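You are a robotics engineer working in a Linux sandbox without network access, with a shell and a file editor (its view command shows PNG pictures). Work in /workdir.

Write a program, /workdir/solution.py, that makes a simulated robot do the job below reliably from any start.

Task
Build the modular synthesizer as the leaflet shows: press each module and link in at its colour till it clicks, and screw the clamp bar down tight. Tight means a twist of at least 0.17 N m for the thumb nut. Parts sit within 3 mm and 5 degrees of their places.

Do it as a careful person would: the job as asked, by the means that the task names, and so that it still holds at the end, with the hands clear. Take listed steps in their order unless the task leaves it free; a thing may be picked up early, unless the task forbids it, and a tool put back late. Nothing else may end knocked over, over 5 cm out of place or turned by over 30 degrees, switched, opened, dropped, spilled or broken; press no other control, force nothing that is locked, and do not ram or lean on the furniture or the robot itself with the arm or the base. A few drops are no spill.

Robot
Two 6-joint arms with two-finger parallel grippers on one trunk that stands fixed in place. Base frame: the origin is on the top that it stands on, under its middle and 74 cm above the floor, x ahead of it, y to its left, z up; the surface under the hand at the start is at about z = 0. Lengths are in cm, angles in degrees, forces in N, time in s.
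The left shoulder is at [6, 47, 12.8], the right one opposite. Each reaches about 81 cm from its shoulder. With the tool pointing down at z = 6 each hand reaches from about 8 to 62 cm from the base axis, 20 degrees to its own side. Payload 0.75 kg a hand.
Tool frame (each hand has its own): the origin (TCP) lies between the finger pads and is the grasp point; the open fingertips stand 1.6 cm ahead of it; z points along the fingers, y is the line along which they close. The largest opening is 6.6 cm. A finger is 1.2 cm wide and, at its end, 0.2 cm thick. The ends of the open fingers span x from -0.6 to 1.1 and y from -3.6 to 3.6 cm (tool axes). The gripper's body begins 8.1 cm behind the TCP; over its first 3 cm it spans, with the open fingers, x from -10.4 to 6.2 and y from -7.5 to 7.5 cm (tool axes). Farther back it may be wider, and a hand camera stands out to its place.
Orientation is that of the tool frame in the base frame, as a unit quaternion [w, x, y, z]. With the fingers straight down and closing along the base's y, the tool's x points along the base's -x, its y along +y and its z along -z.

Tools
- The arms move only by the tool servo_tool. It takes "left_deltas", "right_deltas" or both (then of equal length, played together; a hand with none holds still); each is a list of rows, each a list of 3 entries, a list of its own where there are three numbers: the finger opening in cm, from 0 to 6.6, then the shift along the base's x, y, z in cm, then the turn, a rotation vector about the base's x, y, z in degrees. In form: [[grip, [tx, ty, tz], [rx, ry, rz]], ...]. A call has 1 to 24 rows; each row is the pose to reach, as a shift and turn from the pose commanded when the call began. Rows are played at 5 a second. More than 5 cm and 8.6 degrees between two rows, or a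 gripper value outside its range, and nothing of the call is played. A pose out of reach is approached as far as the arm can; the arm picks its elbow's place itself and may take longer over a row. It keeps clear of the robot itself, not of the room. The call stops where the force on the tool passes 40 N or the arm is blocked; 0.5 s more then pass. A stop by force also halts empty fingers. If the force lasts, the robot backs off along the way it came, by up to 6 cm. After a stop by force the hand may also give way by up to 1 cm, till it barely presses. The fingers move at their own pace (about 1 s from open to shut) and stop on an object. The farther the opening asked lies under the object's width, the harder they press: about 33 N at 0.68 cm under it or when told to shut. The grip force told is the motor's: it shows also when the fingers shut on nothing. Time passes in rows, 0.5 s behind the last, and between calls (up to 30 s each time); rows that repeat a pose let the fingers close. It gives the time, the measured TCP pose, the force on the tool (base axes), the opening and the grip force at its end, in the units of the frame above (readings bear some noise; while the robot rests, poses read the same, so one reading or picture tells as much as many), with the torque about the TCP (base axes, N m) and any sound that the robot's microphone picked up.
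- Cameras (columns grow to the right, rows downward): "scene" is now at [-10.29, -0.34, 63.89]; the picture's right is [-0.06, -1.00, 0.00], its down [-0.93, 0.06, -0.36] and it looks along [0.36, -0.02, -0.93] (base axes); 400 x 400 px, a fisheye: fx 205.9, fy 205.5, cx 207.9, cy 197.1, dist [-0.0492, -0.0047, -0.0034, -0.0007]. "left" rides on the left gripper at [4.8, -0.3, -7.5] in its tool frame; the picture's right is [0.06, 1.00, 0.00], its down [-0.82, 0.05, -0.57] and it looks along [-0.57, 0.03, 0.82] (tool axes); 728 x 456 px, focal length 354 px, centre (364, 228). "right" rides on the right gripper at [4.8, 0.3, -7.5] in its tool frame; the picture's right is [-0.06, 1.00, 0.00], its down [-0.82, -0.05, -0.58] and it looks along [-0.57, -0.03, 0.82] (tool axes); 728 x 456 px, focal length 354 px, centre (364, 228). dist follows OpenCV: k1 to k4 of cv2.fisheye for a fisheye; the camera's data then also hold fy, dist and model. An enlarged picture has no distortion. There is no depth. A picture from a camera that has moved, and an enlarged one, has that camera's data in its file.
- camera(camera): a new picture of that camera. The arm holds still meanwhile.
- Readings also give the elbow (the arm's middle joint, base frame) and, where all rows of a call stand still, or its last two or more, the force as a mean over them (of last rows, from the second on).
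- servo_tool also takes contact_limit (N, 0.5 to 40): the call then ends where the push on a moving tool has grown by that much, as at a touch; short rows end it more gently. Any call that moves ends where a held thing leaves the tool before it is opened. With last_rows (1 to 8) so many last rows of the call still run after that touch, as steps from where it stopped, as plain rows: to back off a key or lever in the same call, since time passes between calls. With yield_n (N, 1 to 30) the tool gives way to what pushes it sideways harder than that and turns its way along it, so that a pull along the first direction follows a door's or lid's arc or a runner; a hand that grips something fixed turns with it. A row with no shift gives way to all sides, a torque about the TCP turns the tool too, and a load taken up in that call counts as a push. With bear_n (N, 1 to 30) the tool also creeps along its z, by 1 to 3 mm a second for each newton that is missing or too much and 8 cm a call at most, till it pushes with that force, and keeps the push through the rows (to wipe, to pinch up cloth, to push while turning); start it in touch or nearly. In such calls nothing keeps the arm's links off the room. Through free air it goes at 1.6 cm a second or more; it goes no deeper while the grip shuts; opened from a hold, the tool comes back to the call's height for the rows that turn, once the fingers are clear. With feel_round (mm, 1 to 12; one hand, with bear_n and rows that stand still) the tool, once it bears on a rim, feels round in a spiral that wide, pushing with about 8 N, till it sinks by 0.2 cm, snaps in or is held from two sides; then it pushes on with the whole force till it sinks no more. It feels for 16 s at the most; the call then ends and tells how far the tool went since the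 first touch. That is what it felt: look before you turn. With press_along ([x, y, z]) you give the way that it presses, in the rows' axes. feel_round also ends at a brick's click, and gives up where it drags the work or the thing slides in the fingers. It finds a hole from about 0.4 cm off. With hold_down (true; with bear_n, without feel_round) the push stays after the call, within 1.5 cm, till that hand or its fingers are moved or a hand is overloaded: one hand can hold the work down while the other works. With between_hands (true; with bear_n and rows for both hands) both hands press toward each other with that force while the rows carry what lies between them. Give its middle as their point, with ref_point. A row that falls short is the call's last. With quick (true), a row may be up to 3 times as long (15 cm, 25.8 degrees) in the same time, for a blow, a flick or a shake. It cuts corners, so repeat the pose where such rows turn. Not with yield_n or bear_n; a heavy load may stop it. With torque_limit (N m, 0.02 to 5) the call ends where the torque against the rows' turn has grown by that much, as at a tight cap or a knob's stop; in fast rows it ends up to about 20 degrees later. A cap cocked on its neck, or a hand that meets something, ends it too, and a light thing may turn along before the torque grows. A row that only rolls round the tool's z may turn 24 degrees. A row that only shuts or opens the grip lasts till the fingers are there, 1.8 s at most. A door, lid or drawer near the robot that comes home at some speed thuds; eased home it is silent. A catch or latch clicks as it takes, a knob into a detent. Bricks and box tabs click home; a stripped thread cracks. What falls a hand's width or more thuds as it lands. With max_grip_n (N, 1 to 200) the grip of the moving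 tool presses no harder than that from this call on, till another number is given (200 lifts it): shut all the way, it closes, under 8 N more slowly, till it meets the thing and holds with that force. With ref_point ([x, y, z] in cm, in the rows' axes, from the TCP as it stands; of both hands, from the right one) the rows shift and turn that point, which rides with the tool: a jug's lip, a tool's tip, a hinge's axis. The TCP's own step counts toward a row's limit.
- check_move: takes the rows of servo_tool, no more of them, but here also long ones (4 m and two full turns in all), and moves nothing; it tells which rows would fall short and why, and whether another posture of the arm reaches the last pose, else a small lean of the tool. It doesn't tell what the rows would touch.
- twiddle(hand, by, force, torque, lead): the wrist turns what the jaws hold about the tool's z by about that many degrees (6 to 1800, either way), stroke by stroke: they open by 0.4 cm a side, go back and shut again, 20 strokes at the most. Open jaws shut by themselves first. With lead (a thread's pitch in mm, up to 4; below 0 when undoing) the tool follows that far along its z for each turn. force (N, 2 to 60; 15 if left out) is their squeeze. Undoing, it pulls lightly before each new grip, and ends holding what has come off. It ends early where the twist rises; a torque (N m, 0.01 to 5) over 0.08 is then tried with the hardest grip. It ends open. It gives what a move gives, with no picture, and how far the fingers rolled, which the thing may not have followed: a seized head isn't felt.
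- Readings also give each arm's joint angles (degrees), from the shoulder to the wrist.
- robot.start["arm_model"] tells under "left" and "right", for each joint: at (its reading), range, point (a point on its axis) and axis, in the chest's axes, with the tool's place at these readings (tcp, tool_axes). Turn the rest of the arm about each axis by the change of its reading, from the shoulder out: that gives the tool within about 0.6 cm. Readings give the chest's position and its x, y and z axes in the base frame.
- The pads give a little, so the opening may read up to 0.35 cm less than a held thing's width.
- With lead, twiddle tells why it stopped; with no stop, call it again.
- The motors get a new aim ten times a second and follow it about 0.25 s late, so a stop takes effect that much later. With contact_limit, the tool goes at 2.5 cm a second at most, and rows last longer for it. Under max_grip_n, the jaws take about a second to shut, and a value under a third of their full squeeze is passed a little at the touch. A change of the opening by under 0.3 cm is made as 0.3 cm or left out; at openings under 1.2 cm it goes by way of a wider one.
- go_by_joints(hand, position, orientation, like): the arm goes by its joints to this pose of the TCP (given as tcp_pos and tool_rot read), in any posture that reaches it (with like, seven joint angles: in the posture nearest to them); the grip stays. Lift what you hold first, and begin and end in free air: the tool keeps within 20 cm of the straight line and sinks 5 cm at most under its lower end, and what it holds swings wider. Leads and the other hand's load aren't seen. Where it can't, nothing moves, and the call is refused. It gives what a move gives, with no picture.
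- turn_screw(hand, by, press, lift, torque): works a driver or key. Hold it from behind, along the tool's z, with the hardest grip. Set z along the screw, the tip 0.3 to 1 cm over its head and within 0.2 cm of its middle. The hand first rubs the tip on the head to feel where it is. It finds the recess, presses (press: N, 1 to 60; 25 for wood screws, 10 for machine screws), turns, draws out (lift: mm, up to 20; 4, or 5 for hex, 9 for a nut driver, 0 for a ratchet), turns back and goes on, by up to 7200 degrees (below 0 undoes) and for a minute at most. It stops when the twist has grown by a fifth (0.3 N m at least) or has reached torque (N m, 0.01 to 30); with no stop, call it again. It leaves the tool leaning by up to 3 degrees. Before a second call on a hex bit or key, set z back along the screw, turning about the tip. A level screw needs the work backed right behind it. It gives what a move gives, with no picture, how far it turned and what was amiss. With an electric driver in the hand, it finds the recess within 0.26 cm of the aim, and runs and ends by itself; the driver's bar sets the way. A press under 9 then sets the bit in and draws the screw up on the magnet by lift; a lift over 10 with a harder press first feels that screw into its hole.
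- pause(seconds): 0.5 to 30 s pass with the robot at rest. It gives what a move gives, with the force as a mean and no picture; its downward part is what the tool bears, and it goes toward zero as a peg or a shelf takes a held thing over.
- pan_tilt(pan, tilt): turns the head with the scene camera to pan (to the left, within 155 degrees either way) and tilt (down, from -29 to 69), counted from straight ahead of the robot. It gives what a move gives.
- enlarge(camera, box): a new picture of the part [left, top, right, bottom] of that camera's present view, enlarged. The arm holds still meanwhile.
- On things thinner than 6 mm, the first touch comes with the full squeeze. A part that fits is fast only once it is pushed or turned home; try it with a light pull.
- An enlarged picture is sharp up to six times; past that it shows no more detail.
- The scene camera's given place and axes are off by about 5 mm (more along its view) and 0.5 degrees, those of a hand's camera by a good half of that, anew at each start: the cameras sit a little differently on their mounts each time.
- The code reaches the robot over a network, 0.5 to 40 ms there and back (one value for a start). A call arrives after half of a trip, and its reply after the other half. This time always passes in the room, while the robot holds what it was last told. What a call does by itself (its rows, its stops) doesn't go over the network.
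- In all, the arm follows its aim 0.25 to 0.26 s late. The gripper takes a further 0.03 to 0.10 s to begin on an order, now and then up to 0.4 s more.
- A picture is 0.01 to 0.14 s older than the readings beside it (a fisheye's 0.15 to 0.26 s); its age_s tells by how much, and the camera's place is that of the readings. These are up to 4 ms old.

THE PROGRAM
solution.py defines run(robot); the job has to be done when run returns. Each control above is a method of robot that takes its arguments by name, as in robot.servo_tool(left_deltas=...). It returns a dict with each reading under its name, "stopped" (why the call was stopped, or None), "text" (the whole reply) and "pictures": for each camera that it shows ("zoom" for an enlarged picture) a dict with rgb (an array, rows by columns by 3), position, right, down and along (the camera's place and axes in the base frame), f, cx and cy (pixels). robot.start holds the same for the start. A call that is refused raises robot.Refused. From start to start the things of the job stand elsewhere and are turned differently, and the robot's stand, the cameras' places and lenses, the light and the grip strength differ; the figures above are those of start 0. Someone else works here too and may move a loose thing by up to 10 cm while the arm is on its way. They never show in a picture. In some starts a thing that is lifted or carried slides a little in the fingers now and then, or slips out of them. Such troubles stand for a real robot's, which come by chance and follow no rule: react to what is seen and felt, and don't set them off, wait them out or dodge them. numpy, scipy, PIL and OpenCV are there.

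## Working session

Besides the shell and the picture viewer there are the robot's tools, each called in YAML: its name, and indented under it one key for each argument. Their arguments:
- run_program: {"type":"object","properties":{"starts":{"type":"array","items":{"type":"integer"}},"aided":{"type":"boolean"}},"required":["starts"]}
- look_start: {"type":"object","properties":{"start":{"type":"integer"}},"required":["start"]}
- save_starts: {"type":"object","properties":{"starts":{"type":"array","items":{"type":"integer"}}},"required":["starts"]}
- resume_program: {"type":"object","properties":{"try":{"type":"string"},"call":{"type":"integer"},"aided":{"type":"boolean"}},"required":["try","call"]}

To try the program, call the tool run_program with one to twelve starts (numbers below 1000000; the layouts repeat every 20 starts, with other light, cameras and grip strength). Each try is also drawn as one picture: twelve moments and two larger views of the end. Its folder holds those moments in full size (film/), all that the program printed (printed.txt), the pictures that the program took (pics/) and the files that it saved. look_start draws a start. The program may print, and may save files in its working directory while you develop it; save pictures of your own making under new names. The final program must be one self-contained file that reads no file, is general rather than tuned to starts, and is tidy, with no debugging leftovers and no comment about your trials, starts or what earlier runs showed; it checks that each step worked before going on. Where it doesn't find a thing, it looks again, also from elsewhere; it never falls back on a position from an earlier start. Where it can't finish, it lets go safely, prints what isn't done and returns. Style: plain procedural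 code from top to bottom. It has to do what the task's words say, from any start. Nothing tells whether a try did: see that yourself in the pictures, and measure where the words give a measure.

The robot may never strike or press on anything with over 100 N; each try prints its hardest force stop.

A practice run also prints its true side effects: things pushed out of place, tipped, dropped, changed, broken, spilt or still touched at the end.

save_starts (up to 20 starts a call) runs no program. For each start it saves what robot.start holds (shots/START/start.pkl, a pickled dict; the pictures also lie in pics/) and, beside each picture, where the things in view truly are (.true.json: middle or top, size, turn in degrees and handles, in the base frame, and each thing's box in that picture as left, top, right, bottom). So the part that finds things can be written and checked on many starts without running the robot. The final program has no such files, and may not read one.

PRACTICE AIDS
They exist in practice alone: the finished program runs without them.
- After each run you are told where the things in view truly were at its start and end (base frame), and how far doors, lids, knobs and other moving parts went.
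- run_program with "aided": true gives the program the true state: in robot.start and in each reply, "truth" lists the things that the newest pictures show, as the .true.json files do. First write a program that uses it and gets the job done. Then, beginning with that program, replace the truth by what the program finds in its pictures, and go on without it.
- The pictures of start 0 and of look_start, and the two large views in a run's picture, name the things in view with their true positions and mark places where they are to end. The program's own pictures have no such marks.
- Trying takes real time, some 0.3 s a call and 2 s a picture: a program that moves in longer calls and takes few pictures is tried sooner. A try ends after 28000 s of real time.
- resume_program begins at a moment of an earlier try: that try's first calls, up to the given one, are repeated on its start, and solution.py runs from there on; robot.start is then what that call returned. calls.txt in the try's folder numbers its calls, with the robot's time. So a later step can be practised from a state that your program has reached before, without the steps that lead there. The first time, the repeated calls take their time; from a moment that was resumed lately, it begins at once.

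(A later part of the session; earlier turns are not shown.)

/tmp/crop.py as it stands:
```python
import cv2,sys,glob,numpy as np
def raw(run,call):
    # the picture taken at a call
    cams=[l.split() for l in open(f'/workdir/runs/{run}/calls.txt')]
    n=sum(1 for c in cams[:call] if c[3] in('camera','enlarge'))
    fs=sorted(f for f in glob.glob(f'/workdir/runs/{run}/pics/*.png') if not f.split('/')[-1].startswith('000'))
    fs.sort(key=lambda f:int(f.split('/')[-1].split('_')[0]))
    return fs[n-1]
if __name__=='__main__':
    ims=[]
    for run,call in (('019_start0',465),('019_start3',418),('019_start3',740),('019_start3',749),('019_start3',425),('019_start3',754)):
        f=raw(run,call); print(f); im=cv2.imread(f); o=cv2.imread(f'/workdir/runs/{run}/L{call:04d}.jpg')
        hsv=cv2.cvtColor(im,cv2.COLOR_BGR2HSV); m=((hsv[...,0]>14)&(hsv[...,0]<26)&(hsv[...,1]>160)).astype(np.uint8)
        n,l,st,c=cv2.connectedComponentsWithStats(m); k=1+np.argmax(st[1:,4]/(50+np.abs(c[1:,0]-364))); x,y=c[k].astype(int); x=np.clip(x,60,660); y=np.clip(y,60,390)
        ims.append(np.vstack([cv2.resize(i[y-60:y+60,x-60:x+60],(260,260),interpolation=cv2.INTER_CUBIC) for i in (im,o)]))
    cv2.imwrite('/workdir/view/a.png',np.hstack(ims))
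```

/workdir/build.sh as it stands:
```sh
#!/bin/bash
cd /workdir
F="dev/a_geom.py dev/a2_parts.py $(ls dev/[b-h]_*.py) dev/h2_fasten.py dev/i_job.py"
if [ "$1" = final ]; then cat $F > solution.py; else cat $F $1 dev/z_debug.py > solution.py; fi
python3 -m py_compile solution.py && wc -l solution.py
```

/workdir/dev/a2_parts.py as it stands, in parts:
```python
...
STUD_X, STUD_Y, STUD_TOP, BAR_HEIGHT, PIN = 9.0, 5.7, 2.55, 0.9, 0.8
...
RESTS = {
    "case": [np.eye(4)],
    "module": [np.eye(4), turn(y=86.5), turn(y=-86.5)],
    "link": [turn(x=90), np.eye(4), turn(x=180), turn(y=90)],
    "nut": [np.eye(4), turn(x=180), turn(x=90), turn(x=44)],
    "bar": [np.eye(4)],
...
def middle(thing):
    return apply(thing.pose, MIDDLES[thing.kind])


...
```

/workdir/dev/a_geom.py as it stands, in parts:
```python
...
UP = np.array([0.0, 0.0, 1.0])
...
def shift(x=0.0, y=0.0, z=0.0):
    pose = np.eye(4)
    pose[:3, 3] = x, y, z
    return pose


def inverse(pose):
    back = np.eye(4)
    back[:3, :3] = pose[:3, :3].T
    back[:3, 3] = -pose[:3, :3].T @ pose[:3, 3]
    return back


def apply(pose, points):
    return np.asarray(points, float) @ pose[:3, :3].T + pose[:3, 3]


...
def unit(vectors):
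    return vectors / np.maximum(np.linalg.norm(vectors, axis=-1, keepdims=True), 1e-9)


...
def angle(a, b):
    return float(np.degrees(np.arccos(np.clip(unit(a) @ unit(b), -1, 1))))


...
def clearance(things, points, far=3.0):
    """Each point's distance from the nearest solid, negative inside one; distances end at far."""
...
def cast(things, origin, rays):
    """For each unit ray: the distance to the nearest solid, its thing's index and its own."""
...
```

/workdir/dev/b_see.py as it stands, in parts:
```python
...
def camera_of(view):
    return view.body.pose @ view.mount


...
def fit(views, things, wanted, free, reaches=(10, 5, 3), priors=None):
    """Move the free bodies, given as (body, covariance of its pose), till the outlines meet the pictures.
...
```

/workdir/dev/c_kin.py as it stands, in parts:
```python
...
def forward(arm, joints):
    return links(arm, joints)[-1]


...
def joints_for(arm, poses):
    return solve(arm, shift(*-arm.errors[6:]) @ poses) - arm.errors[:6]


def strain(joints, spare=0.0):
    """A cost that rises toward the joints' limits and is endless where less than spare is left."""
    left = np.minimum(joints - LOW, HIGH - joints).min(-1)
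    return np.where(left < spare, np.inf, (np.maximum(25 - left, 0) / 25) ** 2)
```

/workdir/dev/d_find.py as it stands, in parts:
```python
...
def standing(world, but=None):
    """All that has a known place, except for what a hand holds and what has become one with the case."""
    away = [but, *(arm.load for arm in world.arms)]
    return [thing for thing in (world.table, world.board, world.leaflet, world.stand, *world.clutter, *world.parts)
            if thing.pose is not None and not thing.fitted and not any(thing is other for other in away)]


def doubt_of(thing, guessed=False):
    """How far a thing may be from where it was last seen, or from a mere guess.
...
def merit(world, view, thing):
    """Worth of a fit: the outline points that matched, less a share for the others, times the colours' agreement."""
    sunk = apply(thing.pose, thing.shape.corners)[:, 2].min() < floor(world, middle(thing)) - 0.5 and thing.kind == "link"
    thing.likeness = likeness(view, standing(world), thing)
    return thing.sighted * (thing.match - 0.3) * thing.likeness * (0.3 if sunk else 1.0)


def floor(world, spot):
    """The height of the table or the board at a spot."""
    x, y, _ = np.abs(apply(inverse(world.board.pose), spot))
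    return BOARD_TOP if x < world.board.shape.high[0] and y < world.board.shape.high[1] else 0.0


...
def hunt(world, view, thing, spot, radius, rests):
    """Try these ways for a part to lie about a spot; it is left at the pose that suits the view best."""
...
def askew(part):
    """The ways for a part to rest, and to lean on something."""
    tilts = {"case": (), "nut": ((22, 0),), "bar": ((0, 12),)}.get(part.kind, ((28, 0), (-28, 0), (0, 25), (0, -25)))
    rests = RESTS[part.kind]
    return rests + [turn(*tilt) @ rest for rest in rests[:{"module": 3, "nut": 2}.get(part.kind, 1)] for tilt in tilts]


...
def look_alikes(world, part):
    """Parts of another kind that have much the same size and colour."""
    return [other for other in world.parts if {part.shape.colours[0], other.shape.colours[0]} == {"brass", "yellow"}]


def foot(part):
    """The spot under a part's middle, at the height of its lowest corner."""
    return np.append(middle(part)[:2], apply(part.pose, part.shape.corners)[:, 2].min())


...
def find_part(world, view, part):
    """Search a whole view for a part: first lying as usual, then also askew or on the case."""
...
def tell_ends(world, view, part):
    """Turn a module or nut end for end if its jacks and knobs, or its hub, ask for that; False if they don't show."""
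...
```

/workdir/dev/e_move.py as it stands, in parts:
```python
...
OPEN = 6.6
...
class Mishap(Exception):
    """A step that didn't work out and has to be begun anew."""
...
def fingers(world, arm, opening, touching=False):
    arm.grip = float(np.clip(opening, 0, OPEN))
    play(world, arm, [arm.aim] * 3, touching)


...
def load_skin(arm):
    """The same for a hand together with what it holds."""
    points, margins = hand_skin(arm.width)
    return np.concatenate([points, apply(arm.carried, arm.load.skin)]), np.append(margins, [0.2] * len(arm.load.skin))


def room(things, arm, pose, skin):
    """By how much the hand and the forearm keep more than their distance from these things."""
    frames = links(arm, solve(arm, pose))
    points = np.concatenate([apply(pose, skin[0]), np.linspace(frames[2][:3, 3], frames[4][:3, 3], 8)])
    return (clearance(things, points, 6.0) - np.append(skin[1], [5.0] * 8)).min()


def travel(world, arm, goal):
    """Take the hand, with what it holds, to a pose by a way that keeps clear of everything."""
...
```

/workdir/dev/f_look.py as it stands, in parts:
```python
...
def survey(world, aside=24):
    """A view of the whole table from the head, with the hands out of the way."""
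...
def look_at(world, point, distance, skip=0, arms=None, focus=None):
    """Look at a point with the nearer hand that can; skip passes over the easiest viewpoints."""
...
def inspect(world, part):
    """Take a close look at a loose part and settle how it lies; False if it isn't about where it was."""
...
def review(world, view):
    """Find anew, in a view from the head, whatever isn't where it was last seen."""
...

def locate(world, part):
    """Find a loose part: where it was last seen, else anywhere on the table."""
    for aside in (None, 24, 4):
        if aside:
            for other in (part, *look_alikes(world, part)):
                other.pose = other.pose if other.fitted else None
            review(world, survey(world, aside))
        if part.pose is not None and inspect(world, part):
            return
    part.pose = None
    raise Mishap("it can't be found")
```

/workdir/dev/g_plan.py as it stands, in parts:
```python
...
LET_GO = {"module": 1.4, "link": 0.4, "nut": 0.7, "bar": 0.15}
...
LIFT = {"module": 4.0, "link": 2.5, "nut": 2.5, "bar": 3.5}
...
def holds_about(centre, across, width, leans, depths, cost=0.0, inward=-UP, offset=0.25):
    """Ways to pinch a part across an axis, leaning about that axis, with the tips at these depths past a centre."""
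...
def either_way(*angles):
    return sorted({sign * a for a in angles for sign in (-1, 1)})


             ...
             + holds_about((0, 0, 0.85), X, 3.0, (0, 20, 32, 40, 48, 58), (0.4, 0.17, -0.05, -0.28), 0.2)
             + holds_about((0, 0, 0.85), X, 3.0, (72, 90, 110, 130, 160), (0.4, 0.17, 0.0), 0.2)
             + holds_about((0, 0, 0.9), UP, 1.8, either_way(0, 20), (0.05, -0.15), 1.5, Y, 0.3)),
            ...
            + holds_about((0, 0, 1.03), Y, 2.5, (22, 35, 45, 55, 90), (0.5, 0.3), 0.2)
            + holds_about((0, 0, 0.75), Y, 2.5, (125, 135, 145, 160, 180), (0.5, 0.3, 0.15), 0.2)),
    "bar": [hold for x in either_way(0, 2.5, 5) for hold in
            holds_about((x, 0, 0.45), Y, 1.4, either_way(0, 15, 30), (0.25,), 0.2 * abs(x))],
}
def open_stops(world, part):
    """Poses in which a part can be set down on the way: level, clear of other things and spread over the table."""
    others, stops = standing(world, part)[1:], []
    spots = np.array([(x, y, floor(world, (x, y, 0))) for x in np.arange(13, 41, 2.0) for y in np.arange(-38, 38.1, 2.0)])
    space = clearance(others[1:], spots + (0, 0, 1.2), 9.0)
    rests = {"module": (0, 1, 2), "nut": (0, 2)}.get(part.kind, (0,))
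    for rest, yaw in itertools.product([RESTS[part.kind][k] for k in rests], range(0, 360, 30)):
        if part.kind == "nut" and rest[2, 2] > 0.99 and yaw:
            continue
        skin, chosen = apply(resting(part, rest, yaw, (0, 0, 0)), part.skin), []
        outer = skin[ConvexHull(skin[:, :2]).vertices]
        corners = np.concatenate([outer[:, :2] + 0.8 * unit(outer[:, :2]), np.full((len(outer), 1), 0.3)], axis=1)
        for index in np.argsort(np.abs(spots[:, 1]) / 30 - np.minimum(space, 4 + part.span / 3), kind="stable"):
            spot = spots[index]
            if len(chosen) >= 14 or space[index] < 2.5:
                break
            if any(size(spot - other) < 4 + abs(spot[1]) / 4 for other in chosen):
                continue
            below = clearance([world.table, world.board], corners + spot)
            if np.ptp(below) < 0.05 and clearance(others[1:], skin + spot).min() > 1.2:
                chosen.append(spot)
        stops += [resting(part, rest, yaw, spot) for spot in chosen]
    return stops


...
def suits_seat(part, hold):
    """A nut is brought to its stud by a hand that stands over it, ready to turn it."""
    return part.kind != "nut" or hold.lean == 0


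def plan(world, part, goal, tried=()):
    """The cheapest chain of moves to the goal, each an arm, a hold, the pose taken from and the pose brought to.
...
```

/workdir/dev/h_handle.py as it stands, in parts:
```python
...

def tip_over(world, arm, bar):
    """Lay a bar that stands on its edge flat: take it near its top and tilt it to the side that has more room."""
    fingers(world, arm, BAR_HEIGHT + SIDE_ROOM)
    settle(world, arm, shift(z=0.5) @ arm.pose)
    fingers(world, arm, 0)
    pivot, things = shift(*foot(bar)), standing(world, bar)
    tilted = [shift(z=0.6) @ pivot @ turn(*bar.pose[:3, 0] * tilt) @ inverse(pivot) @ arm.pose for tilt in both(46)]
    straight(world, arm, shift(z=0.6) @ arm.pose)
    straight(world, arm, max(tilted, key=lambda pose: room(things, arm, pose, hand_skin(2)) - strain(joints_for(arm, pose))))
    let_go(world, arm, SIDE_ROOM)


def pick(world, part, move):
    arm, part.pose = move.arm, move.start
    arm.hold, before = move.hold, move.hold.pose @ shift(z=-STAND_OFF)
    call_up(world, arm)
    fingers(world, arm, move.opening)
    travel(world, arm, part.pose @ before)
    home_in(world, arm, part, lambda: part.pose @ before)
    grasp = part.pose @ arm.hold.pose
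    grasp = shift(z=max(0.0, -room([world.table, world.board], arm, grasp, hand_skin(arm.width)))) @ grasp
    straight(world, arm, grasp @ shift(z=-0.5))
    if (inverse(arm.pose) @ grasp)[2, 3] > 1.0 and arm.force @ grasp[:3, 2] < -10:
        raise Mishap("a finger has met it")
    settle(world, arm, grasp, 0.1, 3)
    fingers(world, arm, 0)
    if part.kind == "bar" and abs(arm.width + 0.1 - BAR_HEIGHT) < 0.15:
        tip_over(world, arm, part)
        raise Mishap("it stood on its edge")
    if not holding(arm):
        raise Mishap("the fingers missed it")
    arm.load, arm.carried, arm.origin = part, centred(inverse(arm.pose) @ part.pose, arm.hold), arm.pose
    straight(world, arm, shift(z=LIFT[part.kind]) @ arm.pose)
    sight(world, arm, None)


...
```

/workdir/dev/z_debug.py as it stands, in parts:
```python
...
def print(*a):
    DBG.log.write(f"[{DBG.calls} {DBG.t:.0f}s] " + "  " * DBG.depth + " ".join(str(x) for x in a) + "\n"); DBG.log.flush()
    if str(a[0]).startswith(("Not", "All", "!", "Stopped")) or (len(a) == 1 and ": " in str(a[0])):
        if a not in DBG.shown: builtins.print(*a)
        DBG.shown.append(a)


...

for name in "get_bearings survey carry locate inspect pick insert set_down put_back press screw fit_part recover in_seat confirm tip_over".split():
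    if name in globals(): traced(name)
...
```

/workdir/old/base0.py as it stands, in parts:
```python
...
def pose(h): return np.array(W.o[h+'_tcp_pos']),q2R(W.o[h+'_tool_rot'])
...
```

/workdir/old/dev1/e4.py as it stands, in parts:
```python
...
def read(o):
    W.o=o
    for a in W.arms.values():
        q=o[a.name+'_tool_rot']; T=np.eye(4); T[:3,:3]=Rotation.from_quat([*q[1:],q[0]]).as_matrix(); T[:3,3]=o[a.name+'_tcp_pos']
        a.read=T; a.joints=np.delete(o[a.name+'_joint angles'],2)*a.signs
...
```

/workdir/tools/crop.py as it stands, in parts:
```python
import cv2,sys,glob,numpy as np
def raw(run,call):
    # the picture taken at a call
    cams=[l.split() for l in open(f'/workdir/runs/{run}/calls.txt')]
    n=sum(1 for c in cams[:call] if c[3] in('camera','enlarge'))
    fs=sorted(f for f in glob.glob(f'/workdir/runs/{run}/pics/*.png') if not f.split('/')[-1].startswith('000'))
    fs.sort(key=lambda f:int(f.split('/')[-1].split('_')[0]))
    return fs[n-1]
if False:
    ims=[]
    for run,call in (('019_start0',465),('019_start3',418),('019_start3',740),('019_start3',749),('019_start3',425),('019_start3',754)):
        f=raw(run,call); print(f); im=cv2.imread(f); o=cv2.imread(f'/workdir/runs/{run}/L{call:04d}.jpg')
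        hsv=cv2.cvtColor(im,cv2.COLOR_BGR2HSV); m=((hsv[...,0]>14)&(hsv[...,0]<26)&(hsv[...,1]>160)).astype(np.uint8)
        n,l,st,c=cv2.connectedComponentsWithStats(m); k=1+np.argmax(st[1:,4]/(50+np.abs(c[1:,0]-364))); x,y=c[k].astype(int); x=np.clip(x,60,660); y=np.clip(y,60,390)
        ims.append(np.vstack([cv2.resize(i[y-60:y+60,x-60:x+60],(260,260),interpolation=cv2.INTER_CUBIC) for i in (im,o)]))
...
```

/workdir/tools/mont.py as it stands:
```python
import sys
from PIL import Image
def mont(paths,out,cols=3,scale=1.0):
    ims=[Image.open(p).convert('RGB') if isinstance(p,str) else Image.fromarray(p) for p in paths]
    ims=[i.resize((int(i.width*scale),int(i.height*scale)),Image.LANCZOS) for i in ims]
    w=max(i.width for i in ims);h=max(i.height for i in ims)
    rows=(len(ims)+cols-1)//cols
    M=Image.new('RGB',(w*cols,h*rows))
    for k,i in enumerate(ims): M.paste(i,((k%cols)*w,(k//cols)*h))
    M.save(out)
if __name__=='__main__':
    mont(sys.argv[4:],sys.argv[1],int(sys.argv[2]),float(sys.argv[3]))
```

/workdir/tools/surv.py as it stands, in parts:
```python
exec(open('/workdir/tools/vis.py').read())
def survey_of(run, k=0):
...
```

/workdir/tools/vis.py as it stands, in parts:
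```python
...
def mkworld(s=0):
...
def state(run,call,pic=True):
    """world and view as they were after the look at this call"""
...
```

```bash
cd /workdir; cat > /tmp/t23.py <<'E'
exec(open('/workdir/tools/vis.py').read())
import re
w=mkworld(0)
for f in sorted(glob.glob('/workdir/runs/0[12]*/moves.txt')):
    L=open(f).readlines()
    for i,l in enumerate(L):
        if 'left the tool' in l:
            m=re.match(r'\[(\d+)\] (\w) n(\d+) q \[([^\]]*)\]',l); P=forward(w.arms[m[2]=='r'],np.array(m[4].split(),float))
            lg=[x for x in open(f.replace('moves','log')) if int(x[1:].split()[0].rstrip(']'))<=int(m[1])]
            pk=[x for x in lg if ' pick ' in x][-1]; pl=[x for x in lg if ' plan ' in x][-1]
            print(f[14:26],m[1],'n',m[3],re.search(r'row \d+',l)[0],P[:3,3].round(),pk.split('pick')[1].strip(),'from',re.search(r'from (\[[^\]]*\])',pl)[1])
E
python3 /tmp/t23.py; grep -c "slipped" runs/02*/log.txt | grep -v ":0"
```

```text
015_start2/m 419 n 11 row 10 [39. 12. 10.] left thumb nut from [ 9.47 -1.95  0.07]
017_start2/m 630 n 3 row 3 [39. 13.  9.] left thumb nut from [15.13  2.29  0.08]
017_start2/m 930 n 3 row 1 [39. -7.  9.] right thumb nut from [13.48  9.06  0.22]
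runs/020_start1/log.txt:3
runs/021_start7/log.txt:3
runs/021_start8/log.txt:3
runs/022_start9/log.txt:6
runs/023_start28/log.txt:3Traceback (most recent call last):
  File "/tmp/t23.py", line 9, in <module>
    lg=[x for x in open(f.replace('moves','log')) if int(x[1:].split()[0].rstrip(']'))<=int(m[1])]
                                                     ~~~^^^^^^^^^^^^^^^^^^^^^^^^^^^^^^
ValueError: invalid literal for int() with base 10: '1659,'
```

```bash
cd /workdir; sed -i "s/lg=\[x for x in open(f.replace('moves','log')) if /lg=[x for x in open(f.replace('moves','log')) if re.match(r'\\\\[\\\\d+[ \\\\]]',x) and /; s/0\[12\]\*/02*/" /tmp/t23.py; python3 /tmp/t23.py; grep -h "MISHAP it has slipped" -B1 runs/02[0-3]*/log.txt | grep look | sed -E 's/.*; ([a-z ]+ [0-9]+\/[0-9.]+)[^;]*\| carried.* w /\1 w /' | cut -c1-100
```

```text
020_start1/m 1089 n 3 row 3 [41. -7.  9.] right thumb nut from [13.31  5.63  0.07]
021_start7/m 117 n 5 row 5 [34. 20. 11.] purple module from [34.31 20.08  4.52]
021_start8/m 119 n 5 row 5 [34. 10. 11.] purple module from [34.91 10.25  4.56]
022_start10/ 466 n 37 row 5 [ 23. -19.  13.] clamp bar from [ 21.03 -22.61   1.92]
022_start14/ 124 n 12 row 8 [33.  6. 22.] purple module from [34.78 19.99  4.53]
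022_start9/m 375 n 5 row 5 [ 28. -26.   7.] pink module from [ 30.26 -24.48   3.  ]
022_start9/m 401 n 38 row 10 [ 30. -24.  13.] pink module from [ 29.84 -25.16   3.07]
023_start23/ 476 n 17 row 4 [12. -1. 11.] left thumb nut from [12.81  0.07 -0.1 ]
[252 341s]       look right False err [-0.25  0.47 -0.45  2.02 -2.08 -2.45 -0.22 -0.37 -0.05] | whit
purple module 128/0.16 w 0.0 like 0.64
[120 164s]       look left True err [ 0.22  0.24  0.28 -0.75 -0.01 -2.39  0.81  0.41  0.21] | purple
orange module 306/0.08 w 2.92 like 0.30
pink module 62/0.05 w 0.0 like 0.00
orange module 316/0.14 w 2.9 like 0.39
```

```bash
cd /workdir; python3 - <<'E'
def sub(f,a,b):
    s=open(f).read(); assert s.count(a)==1,(f,a,s.count(a))
    open(f,'w').write(s.replace(a,b))
s=open('dev/h_handle.py').read()
a=s.index('def tip_over'); b=s.index('def pick(')
s=s[:a]+s[b:]
s=s.replace('''    if part.kind == "bar" and abs(arm.width + 0.1 - BAR_HEIGHT) < 0.15:
        tip_over(world, arm, part)
        raise Mishap("it stood on its edge")
''','')
open('dev/h_handle.py','w').write(s)
sub('dev/g_plan.py','either_way(0, 15, 30), (0.25,), 0.2 * abs(x))','either_way(0, 15, 30), (0.25, 0.0), 0.2 * abs(x))')
s=open('dev/f_look.py').read()
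a=s.index('def locate')
s=s[:a]+'''def hidden_spots(world, eye, spots):
    """Those of these spots that can't be seen from a standpoint."""
    return cast(standing(world), eye, unit(spots - eye))[0] < np.linalg.norm(spots - eye, axis=1)


def search_by_hand(world, part):
    """Look with the hands' cameras into the case and wherever else the head can't see, the nearest places first."""
    spots = np.array([(x, y, floor(world, (x, y, 0)) + 0.6) for x in np.arange(4, 48, 1.5) for y in np.arange(-45, 45, 1.5)])
    spots = spots[(clearance(standing(world), spots) > 0.4) & hidden_spots(world, world.head.pose[:3, 3], spots)]
    spots = np.vstack([middle(world.case) + 4 * UP, spots[np.argsort(np.linalg.norm(spots - middle(world.case), axis=1))]])
    for _ in range(10):
        unseen = np.linalg.norm(spots - spots[0], axis=1) > 3
        with contextlib.suppress(Mishap):
            view = look_at(world, spots[0], 24, part.mishaps)
            if find_part(world, view, part) and inspect(world, part):
                return True
            unseen &= hidden_spots(world, camera_of(view)[:3, 3], spots) | (np.linalg.norm(spots - spots[0], axis=1) > 10)
        part.pose, spots = None, spots[unseen]
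        if not len(spots):
            break
    return False


def locate(world, part):
    """Find a loose part: where it was last seen, else anywhere on the table."""
    for aside in (None, 24, 4):
        if aside:
            for other in (part, *look_alikes(world, part)):
                other.pose = other.pose if other.fitted else None
            review(world, survey(world, aside))
        if part.pose is not None and inspect(world, part):
            return
    part.pose = None
    if not search_by_hand(world, part):
        raise Mishap("it can't be found")
'''
open('dev/f_look.py','w').write(s)
sub('dev/z_debug.py','confirm tip_over','confirm search_by_hand')
E
cat > tools/drop.py <<'E'

real_insert, DROPPED = insert, set()


def insert(world, arm, place):
    part = arm.load
    if part.name not in DROPPED:
        DROPPED.add(part.name)
        rng = np.random.default_rng(int(abs(world.robot.start["left_tcp_pos"][0] * 1000)) + len(DROPPED))
        goal = shift(z=LIFT[part.kind] + 2) @ world.case.pose @ place @ inverse(arm.carried)
        if rng.random() < 0.8:
            for _ in range(10):
                p = shift(*rng.uniform(-3, 3, 2), rng.uniform(-1, 4)) @ goal
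                if np.isfinite(strain(joints_for(arm, p), 2)) and room(standing(world), arm, p, load_skin(arm)) > 0.5:
                    goal = p
                    break
            travel(world, arm, goal)
            print("DROP", part.name, middle(part))
            fingers(world, arm, min(arm.width + 2.5, OPEN)); fingers(world, arm, 0)
            raise Mishap("test drop")
    return real_insert(world, arm, place)
E
./build.sh tools/drop.py
```

```text
2005 solution.py
```

run_program:
  starts: [41,52,59,43]
  aided: true

```text
start 41: the program ran to its end; ended at 1764 s after 1121 calls; force stops 0; side effects: none; picture: runs/027_start41/film.png
truly, at the start (base frame, cm): synthesizer case middle [33.3, 2.9, 4.5], turned -90.0 degrees; clamp bar middle [20.8, -17.6, 2.4], turned -90.0 degrees; orange oscillator module middle [39.2, -27.7, 2.9], turned -168.0 degrees; purple filter module middle [34.3, 19.9, 4.1], turned -92.0 degrees; white amplifier module middle [35.1, 32.2, 2.9], turned -96.0 degrees; pink output module middle [34.3, -14.1, 4.1], turned -93.0 degrees; thumb nut middle [13.1, 5.6, 0.8], turned -75.0 degrees; red shorting link middle [16.8, 22.6, 0.9], turned -45.0 degrees; yellow shorting link middle [18.5, 17.0, 1.7], turned 144.0 degrees; blue shorting link middle [30.7, 25.5, 1.7], turned 107.0 degrees; synthesizer kit board middle [30.8, 2.9, 1.0], turned -90.0 degrees; synthesizer leaflet middle [53.9, 2.9, 13.3], turned -90.0 degrees; yellow kids t-shirt middle [31.2, 47.7, 2.7], its own corners (two of the hem, then the upper outer ends) [[24.3, 49.2, 0.1], [37.8, 58.7, 0.7], [38.8, 45.0, 0.2], [31.0, 46.4, 0.1]], the middle of its top edge [37.4, 44.9, 0.6], 20% lying open
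truly, at the end (base frame, cm): synthesizer case middle [33.3, 2.9, 4.5], turned -90.0 degrees; clamp bar middle [39.0, 2.9, 6.1], turned -90.0 degrees; orange oscillator module middle [33.3, 8.5, 4.9], turned -90.0 degrees; purple filter module middle [33.3, 4.8, 4.9], turned -90.0 degrees; white amplifier module middle [33.3, 1.1, 4.9], turned -90.0 degrees; pink output module middle [33.3, -2.6, 4.9], turned -90.0 degrees; thumb nut middle [44.2, 19.1, 1.8], turned 30.0 degrees; red shorting link middle [16.7, 22.6, 0.8], turned -45.0 degrees; yellow shorting link middle [18.5, 17.0, 1.7], turned 144.0 degrees; yellow kids t-shirt middle [31.2, 47.7, 2.7], its own corners (two of the hem, then the upper outer ends) [[24.3, 49.2, 0.1], [37.8, 58.7, 0.7], [38.8, 45.0, 0.2], [31.0, 46.4, 0.1]], the middle of its top edge [37.4, 44.9, 0.6], 20% lying open
orange module: test drop
purple module: test drop
white module: test drop
pink module: test drop
clamp bar: test drop
clamp bar: the clamp bar isn't where it was
clamp bar: the right hand can't reach that far
clamp bar: it has slipped in the fingers
left thumb nut: test drop
left thumb nut: it can't be found
left thumb nut: no hand can take it as it lies
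Not done: left thumb nut, right thumb nut, blue link, yellow link, red link
! calls 1121 cpu 329

start 52: the program ran to its end; ended at 1582 s after 1022 calls; force stops 0; side effects: none; picture: runs/027_start52/film.png
truly, at the start (base frame, cm): synthesizer case middle [33.5, -5.6, 4.5], turned 91.0 degrees; clamp bar middle [20.8, -27.6, 2.4], turned -90.0 degrees; orange oscillator module middle [39.9, -35.9, 2.9], turned -122.0 degrees; purple filter module middle [34.3, 9.9, 4.1], turned -92.0 degrees; white amplifier module middle [36.2, 16.9, 2.9], turned 88.0 degrees; pink output module middle [34.3, -24.1, 4.1], turned -93.0 degrees; thumb nut middle [13.9, -10.0, 0.8], turned -128.0 degrees; red shorting link middle [19.0, 12.3, 1.7], turned 107.0 degrees; yellow shorting link middle [11.7, 7.5, 0.6], turned -88.0 degrees; blue shorting link middle [24.0, 23.5, 1.7], turned 35.0 degrees; synthesizer kit board middle [30.8, -7.1, 1.0], turned -90.0 degrees; synthesizer leaflet middle [53.9, -7.1, 13.3], turned -90.0 degrees; yellow kids t-shirt middle [31.2, 37.7, 2.7], its own corners (two of the hem, then the upper outer ends) [[24.3, 39.2, 0.1], [37.8, 48.7, 0.7], [38.8, 35.0, 0.2], [31.0, 36.4, 0.1]], the middle of its top edge [37.4, 34.9, 0.6], 20% lying open
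truly, at the end (base frame, cm): synthesizer case middle [33.5, -5.6, 4.5], turned 91.0 degrees; clamp bar middle [24.5, -7.9, 1.8], turned -91.0 degrees; orange oscillator module middle [33.6, -11.1, 4.9], turned 91.0 degrees; purple filter module middle [33.6, -7.4, 4.9], turned 91.0 degrees; white amplifier module middle [33.5, -3.7, 4.9], turned 91.0 degrees; pink output module middle [33.4, 0.0, 4.9], turned 91.0 degrees; red shorting link middle [19.0, 12.3, 1.7], turned 107.0 degrees; yellow shorting link middle [11.7, 7.5, 0.6], turned -88.0 degrees; yellow kids t-shirt middle [31.2, 37.7, 2.7], its own corners (two of the hem, then the upper outer ends) [[24.3, 39.2, 0.1], [37.8, 48.7, 0.7], [38.8, 35.0, 0.2], [31.0, 36.4, 0.1]], the middle of its top edge [37.4, 34.9, 0.6], 20% lying open
orange module: test drop
purple module: the purple module isn't where it was
purple module: test drop
white module: test drop
pink module: test drop
clamp bar: test drop
clamp bar: no hand can take it as it lies
clamp bar: it can't be found
clamp bar: the fingers missed it
clamp bar: no clear way for the right hand
Not done: clamp bar, left thumb nut, right thumb nut, blue link, yellow link, red link
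! calls 1022 cpu 257

start 59: the program ran to its end; ended at 1918 s after 1245 calls; force stops 0; side effects: none; picture: runs/027_start59/film.png
truly, at the start (base frame, cm): synthesizer case middle [31.3, 6.4, 4.5], turned 2.0 degrees; clamp bar middle [20.8, -17.6, 2.4], turned -90.0 degrees; orange oscillator module middle [36.1, -29.7, 3.0], turned -78.0 degrees; purple filter module middle [32.3, 20.2, 2.9], turned -109.0 degrees; white amplifier module middle [34.3, 28.4, 4.1], turned -88.0 degrees; pink output module middle [34.3, -14.1, 4.1], turned -93.0 degrees; red shorting link middle [10.7, 18.3, 0.6], turned 93.0 degrees; blue shorting link middle [19.9, 22.1, 1.7], turned 83.0 degrees; synthesizer kit board middle [30.8, 2.9, 1.0], turned -90.0 degrees; synthesizer leaflet middle [54.2, 1.8, 13.3], turned -91.0 degrees; yellow kids t-shirt middle [31.2, 47.7, 2.7], its own corners (two of the hem, then the upper outer ends) [[24.3, 49.2, 0.1], [37.8, 58.7, 0.7], [38.8, 45.0, 0.2], [31.0, 46.4, 0.1]], the middle of its top edge [37.4, 44.9, 0.6], 20% lying open
truly, at the end (base frame, cm): synthesizer case middle [31.3, 6.5, 4.5], turned 1.0 degrees; clamp bar middle [31.0, 12.2, 6.1], turned 1.0 degrees; orange oscillator module middle [25.7, 6.3, 4.9], turned 1.0 degrees; purple filter module middle [29.4, 6.4, 4.9], turned 2.0 degrees; white amplifier module middle [33.1, 6.5, 4.9], turned 1.0 degrees; pink output module middle [36.8, 6.6, 4.9], turned 2.0 degrees; thumb nut middle [43.9, 19.4, 1.5], turned 91.0 degrees; red shorting link middle [10.7, 18.3, 0.6], turned 93.0 degrees; blue shorting link middle [19.9, 22.1, 1.7], turned 83.0 degrees; yellow kids t-shirt middle [31.2, 47.7, 2.7], its own corners (two of the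 hem, then the upper outer ends) [[24.3, 49.2, 0.1], [37.8, 58.7, 0.7], [38.8, 45.0, 0.2], [31.0, 46.4, 0.1]], the middle of its top edge [37.4, 44.9, 0.6], 20% lying open
purple module: test drop
purple module: it has slipped in the fingers
white module: test drop
white module: the white module isn't where it was
pink module: test drop
clamp bar: test drop
clamp bar: no hand can take it as it lies
left thumb nut: the fingers missed it
left thumb nut: test drop
right thumb nut: test drop
right thumb nut: no hand can take it as it lies
Not done: right thumb nut, blue link, yellow link, red link
! calls 1245 cpu 376

start 43: the program ran to its end; ended at 2480 s after 1694 calls; force stops 0; side effects: none; picture: runs/027_start43/film.png
truly, at the start (base frame, cm): synthesizer case middle [33.3, -7.1, 4.5], turned -90.0 degrees; clamp bar middle [20.8, -27.6, 2.4], turned -90.0 degrees; orange oscillator module middle [30.3, -38.3, 2.9], turned 54.0 degrees; purple filter module middle [34.3, 9.9, 4.1], turned -92.0 degrees; white amplifier module middle [36.2, 16.1, 2.9], turned 98.0 degrees; pink output module middle [35.4, -27.9, 2.9], turned 78.0 degrees; blue shorting link middle [14.5, 27.6, 0.6], turned -56.0 degrees; synthesizer kit board middle [30.8, -7.1, 1.0], turned -90.0 degrees; synthesizer leaflet middle [54.2, -8.6, 13.3], turned -89.0 degrees; yellow kids t-shirt middle [31.2, 37.7, 2.7], its own corners (two of the hem, then the upper outer ends) [[24.3, 39.2, 0.1], [37.8, 48.7, 0.7], [38.8, 35.0, 0.2], [31.0, 36.4, 0.1]], the middle of its top edge [37.4, 34.9, 0.6], 20% lying open
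truly, at the end (base frame, cm): synthesizer case middle [33.1, -7.0, 4.5], turned -90.0 degrees; clamp bar middle [38.8, -7.0, 6.1], turned 91.0 degrees; orange oscillator module middle [33.1, -1.5, 4.9], turned -90.0 degrees; purple filter module middle [33.1, -5.2, 4.9], turned -90.0 degrees; white amplifier module middle [33.1, -8.9, 4.9], turned -90.0 degrees; pink output module middle [33.1, -12.6, 4.9], turned -90.0 degrees; thumb nut middle [38.9, -16.0, 7.3], turned 162.0 degrees; thumb nut middle [38.7, 2.0, 7.3], turned -173.0 degrees; red shorting link middle [22.5, 10.1, 1.7], turned 166.0 degrees; yellow shorting link middle [23.6, 0.0, 2.4], turned 86.0 degrees; blue shorting link middle [28.4, -10.7, 6.9], turned 89.0 degrees; yellow kids t-shirt middle [31.2, 37.7, 2.7], its own corners (two of the hem, then the upper outer ends) [[24.3, 39.2, 0.1], [37.8, 48.7, 0.7], [38.8, 35.0, 0.2], [31.0, 36.4, 0.1]], the middle of its top edge [37.4, 34.9, 0.6], 20% lying open
orange module: test drop
orange module: it has slipped in the fingers
purple module: test drop
purple module: the fingers missed it
pink module: test drop
left thumb nut: test drop
right thumb nut: test drop
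right thumb nut: no hand can take it as it lies
right thumb nut: the right hand was stopped on its way
right thumb nut: the right thumb nut isn't where it was
yellow link: test drop
yellow link: no hand can take it as it lies
Not done: yellow link, red link
! calls 1694 cpu 368
```

```bash
cd /workdir; for s in 41 59 52 43; do grep " plan None" -B2 runs/027_start$s/log.txt | grep -E "look|hunt" | tail -2 | sed -E 's/look.*((clamp bar|[a-z]+ thumb nut|yellow link) [0-9]+\/[^;]*).*/\1/; s/  */ /g' | cut -c1-150; done; P=""; for s in 41 59 52 43; do c=$(grep " plan None" runs/027_start$s/log.txt | tail -1 | sed 's/^\[\([0-9]*\).*/\1/'); P="$P runs/027_start$s/L$(printf %04d $c).jpg"; done; python3 tools/mont.py view/a.png 2 0.9 $P
```

```text
[1105 1728s] hunt yellow link 0 [44.62 18.54 2.06] tilt 90 46/0.33/0.17
[1118 1751s] hunt yellow link 0 [44.32 18.32 2.48] tilt 87 54/0.31/0.37
[1229 1884s] hunt right thumb nut 24 [44.6 19.13 1.92] tilt 34 49/0.96/0.91
[1242 1906s] hunt right thumb nut 21 [44.6 19. 1.83] tilt 30 50/0.92/0.83
[825 1247s] t thumb nut 35/0.91 err [0.15 0.12 0.09] tilt 1/0
[877 1334s] t thumb nut 29/0.79 err [0.15 0.12 0.09] tilt 1/0
[1691 2470s] yellow link 72/0.97 err [-0.52 0.16 -0.02] tilt 179/180
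[1691 2470s] hunt yellow link 37 [23.1 0.14 2.34] tilt 179 71/0.97/0.98
```

View /workdir/view/a.png

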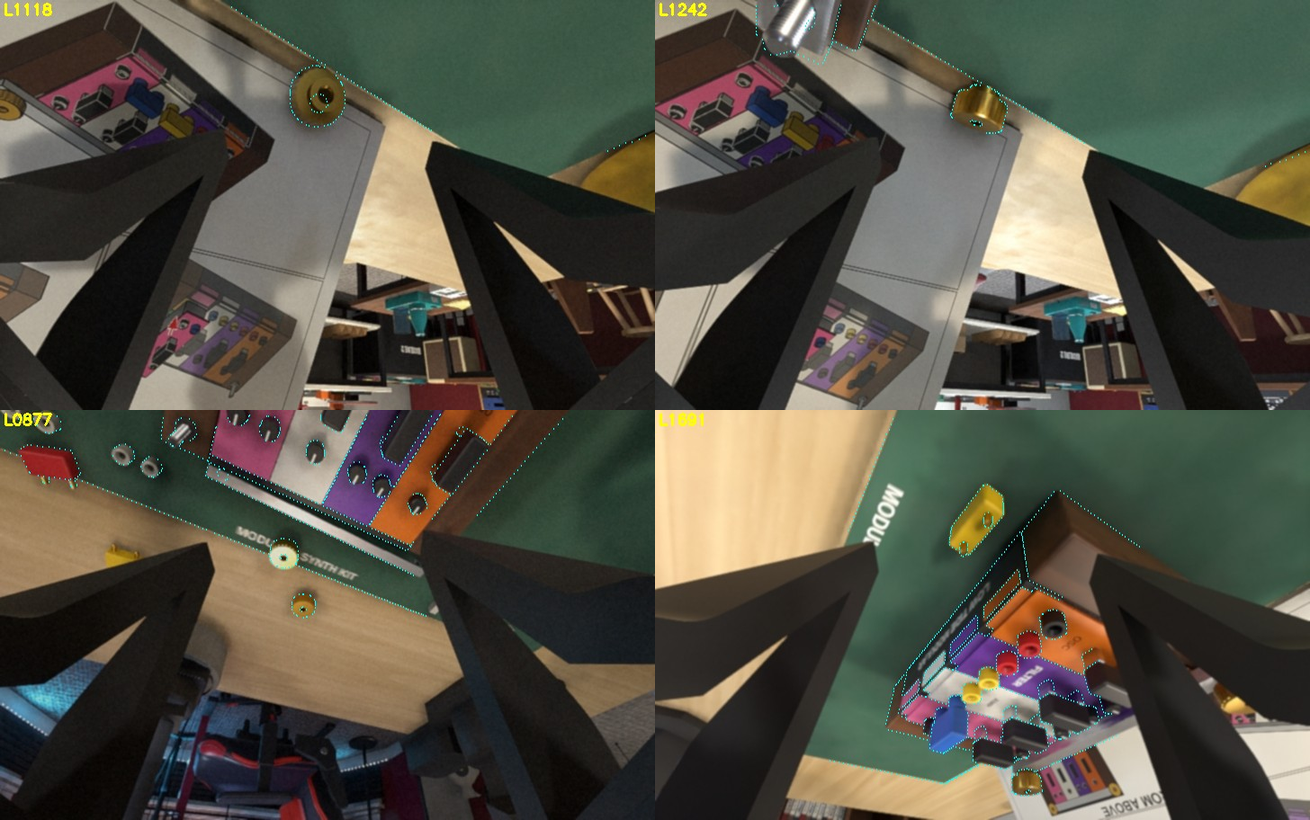

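```bash
cd /workdir; python3 - <<'E'
def sub(f,a,b):
    s=open(f).read(); assert s.count(a)==1,(f,a,s.count(a))
    open(f,'w').write(s.replace(a,b))
sub('dev/g_plan.py','''(125, 135, 145, 160, 180), (0.5, 0.3, 0.15), 0.2)),''','''(125, 135, 145, 160, 180), (0.5, 0.3, 0.15), 0.2)
            + [hold for offset in (-0.15, 0.7) for hold in
               holds_about((0, 0, 1.03), Y, 2.5, range(0, 181, 20), (0.1,), 2.0, offset=offset)]),''')
sub('dev/g_plan.py','(72, 90, 110, 130, 160)','(72, 90, 110, 130, 145, 170)')
sub('dev/g_plan.py','''    rests = {"module": (0, 1, 2), "nut": (0, 2)}.get(part.kind, (0,))
    for rest, yaw in itertools.product([RESTS[part.kind][k] for k in rests], range(0, 360, 30)):
''','''    as_it_lies = int(np.argmax([np.abs(rest[2, :2]) @ np.abs(part.pose[2, :2]) + rest[2, 2] * part.pose[2, 2]
                                for rest in RESTS[part.kind]]))
    rests = {"module": {0, 1, 2}, "nut": {0, 2, as_it_lies}, "link": {0, as_it_lies} - {1}, "bar": {0}}[part.kind]
    for rest, yaw in itertools.product([RESTS[part.kind][k] for k in rests], range(0, 360, 30)):
''')
sub('dev/g_plan.py','if part.kind == "nut" and rest[2, 2] > 0.99 and yaw:','if part.kind == "nut" and abs(rest[2, 2]) > 0.99 and yaw:')
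sub('dev/g_plan.py','return part.kind != "nut" or hold.lean == 0','return part.kind != "nut" or (hold.lean == 0 and hold.cost < 1)')
E
cat > /tmp/t24.py <<'E'
exec(open('/workdir/tools/vis.py').read())
import re
def show(m): return m and " > ".join(f"{x.arm.name[0]} w{x.hold.width} l{x.hold.lean} c{x.hold.cost:.1f} o{x.opening:.1f} ({angle(-(x.start @ x.hold.pose)[:3, 2], UP):.0f}/{angle(-(x.end @ x.hold.pose)[:3, 2], UP):.0f}) t{angle(x.start[:3, 2], UP):.0f} to {x.end[:3, 3].round()}" for x in m)
for run in sys.argv[1:]:
    L=open(f'/workdir/runs/{run}/log.txt').readlines(); seen={}
    for i,l in enumerate(L):
        if 'fit_part' in l: name=l.split('fit_part')[1].strip()
        if ' plan None' in l and seen.setdefault(name,0)<3:
            seen[name]+=1
            c=int(l[1:].split()[0]); w,arm,v=state(run,c); p=[p for p in w.parts if p.name==name][0]
            fit([v],standing(w),[p],[(p,doubt_of(p))]); merit(w,v,p); tell_ends(w,v,p)
            if p.kind in('nut','link'): hunt(w,v,p,foot(p),0.8,askew(p)); tell_ends(w,v,p)
            t=time.time(); m=plan(w,p,w.case.pose@shift(z=LET_GO[p.kind])@p.seat)
            print(run[4:],c,name,middle(p).round(1),round(angle(p.pose[:3,2],UP)),f"{time.time()-t:.0f}s",show(m),'| leaflet',round(clearance([w.leaflet],apply(p.pose,p.skin)).min(),2))
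E
python3 /tmp/t24.py 027_start41 027_start59 027_start43
```

```text
start41 849 left thumb nut [43.2 45.6  5.2] 25 0s l w2.5 l0 c0.0 o4.0 (25/0) t25 to [39. 12.  7.] | leaflet 3.0
start41 1077 left thumb nut [44.5 19.   2.6] 156 6s l w2.5 l180 c0.2 o4.0 (24/0) t156 to [27. 20.  3.] > l w2.5 l145 c0.2 o3.5 (35/55) t180 to [ 24. -14.   2.] > r w2.5 l55 c0.2 o3.5 (35/55) t90 to [21.  0.  1.] > l w2.5 l0 c0.0 o3.5 (0/0) t0 to [39. 12.  7.] | leaflet -0.39
start41 1092 left thumb nut [44.5 19.   2.6] 153 7s l w2.5 l135 c0.7 o3.0 (61/45) t153 to [26. 20.  2.] > l w2.5 l55 c0.2 o3.5 (35/55) t90 to [21.  6.  1.] > l w2.5 l0 c0.0 o3.5 (0/0) t0 to [39. 12.  7.] | leaflet -0.4
start59 623 clamp bar [34.  11.5  5.6] 1 3s None | leaflet 2.38
start59 635 clamp bar [33.5 11.4  5.9] 2 3s None | leaflet 3.0
start59 648 clamp bar [33.3 11.5  5.8] 5 3s None | leaflet 3.0
start59 1139 right thumb nut [44.6 19.3  1.9] 31 7s l w2.5 l60 c2.0 o4.0 (29/16) t31 to [28. 20.  2.] > l w2.5 l0 c0.0 o3.5 (44/0) t44 to [41. 12.  7.] | leaflet -0.41
start59 1151 right thumb nut [44.7 19.1  2.2] 34 7s l w2.5 l60 c2.0 o4.0 (28/16) t34 to [28. 20.  2.] > l w2.5 l0 c0.0 o3.5 (44/0) t44 to [41. 12.  7.] | leaflet -0.44
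start59 1164 right thumb nut [44.7 19.1  2.2] 31 8s l w2.5 l60 c2.0 o4.0 (29/16) t31 to [28. 20.  2.] > l w2.5 l0 c0.0 o3.5 (44/0) t44 to [41. 12.  7.] | leaflet -0.42
start43 1113 right thumb nut [ 36.5 -15.2   6. ] 2 7s r w2.5 l0 c2.0 o4.0 (2/0) t2 to [13.  0.  0.] > r w2.5 l0 c0.0 o3.5 (0/0) t0 to [ 39. -15.   7.] | leaflet 3.0
start43 1125 right thumb nut [ 36.4 -15.2   6.1] 2 7s r w2.5 l0 c2.0 o4.0 (2/0) t2 to [13.  0.  0.] > r w2.5 l0 c0.0 o3.5 (0/0) t0 to [ 39. -15.   7.] | leaflet 3.0
start43 1137 right thumb nut [ 36.3 -15.1   6. ] 3 9s r w2.5 l20 c2.0 o4.0 (18/20) t3 to [13.  0.  0.] > r w2.5 l0 c0.0 o3.5 (0/0) t0 to [ 39. -15.   7.] | leaflet 3.0
start43 1587 yellow link [23.1  0.3  2.3] 180 6s r w3.0 l170 c0.2 o4.5 (10/10) t180 to [ 31. -24.   3.] > r w3.0 l130 c0.5 o4.0 (50/40) t180 to [ 21. -21.   2.] > r w3.0 l48 c0.9 o4.0 (42/48) t90 to [28. -7.  7.] | leaflet 3.0
start43 1600 yellow link [23.1  0.3  2.2] 179 6s r w3.0 l170 c0.2 o4.5 (9/10) t179 to [ 31. -24.   3.] > r w3.0 l130 c0.5 o4.0 (50/40) t180 to [ 21. -21.   2.] > r w3.0 l48 c0.9 o4.0 (42/48) t90 to [28. -7.  7.] | leaflet 3.0
start43 1613 yellow link [23.1  0.3  2.3] 179 6s r w3.0 l170 c0.2 o4.5 (11/10) t179 to [ 31. -24.   3.] > r w3.0 l130 c0.5 o4.0 (50/40) t180 to [ 21. -21.   2.] > r w3.0 l48 c0.9 o4.0 (42/48) t90 to [28. -7.  7.] | leaflet 3.0
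```

```bash
cd /workdir && cat build.sh && wc -l dev/*.py && ls runs | tail -20
```

```text
#!/bin/bash
cd /workdir
F="dev/a_geom.py dev/a2_parts.py $(ls dev/[b-h]_*.py) dev/h2_fasten.py dev/i_job.py"
if [ "$1" = final ]; then cat $F > solution.py; else cat $F $1 dev/z_debug.py > solution.py; fi
python3 -m py_compile solution.py && wc -l solution.py
   134 dev/a2_parts.py
   161 dev/a_geom.py
   223 dev/b_see.py
    55 dev/c_kin.py
   250 dev/d_find.py
   200 dev/e_move.py
   226 dev/f_look.py
   162 dev/g_plan.py
   125 dev/h2_fasten.py
   136 dev/h_handle.py
   178 dev/i_job.py
   138 dev/z_debug.py
  1988 total
022_start9
023_start10
023_start14
023_start19
023_start21
023_start22
023_start23
023_start24
023_start25
023_start26
023_start28
023_start32
023_start33
024_start2
025_start2
026_start2
027_start41
027_start43
027_start52
027_start59
```

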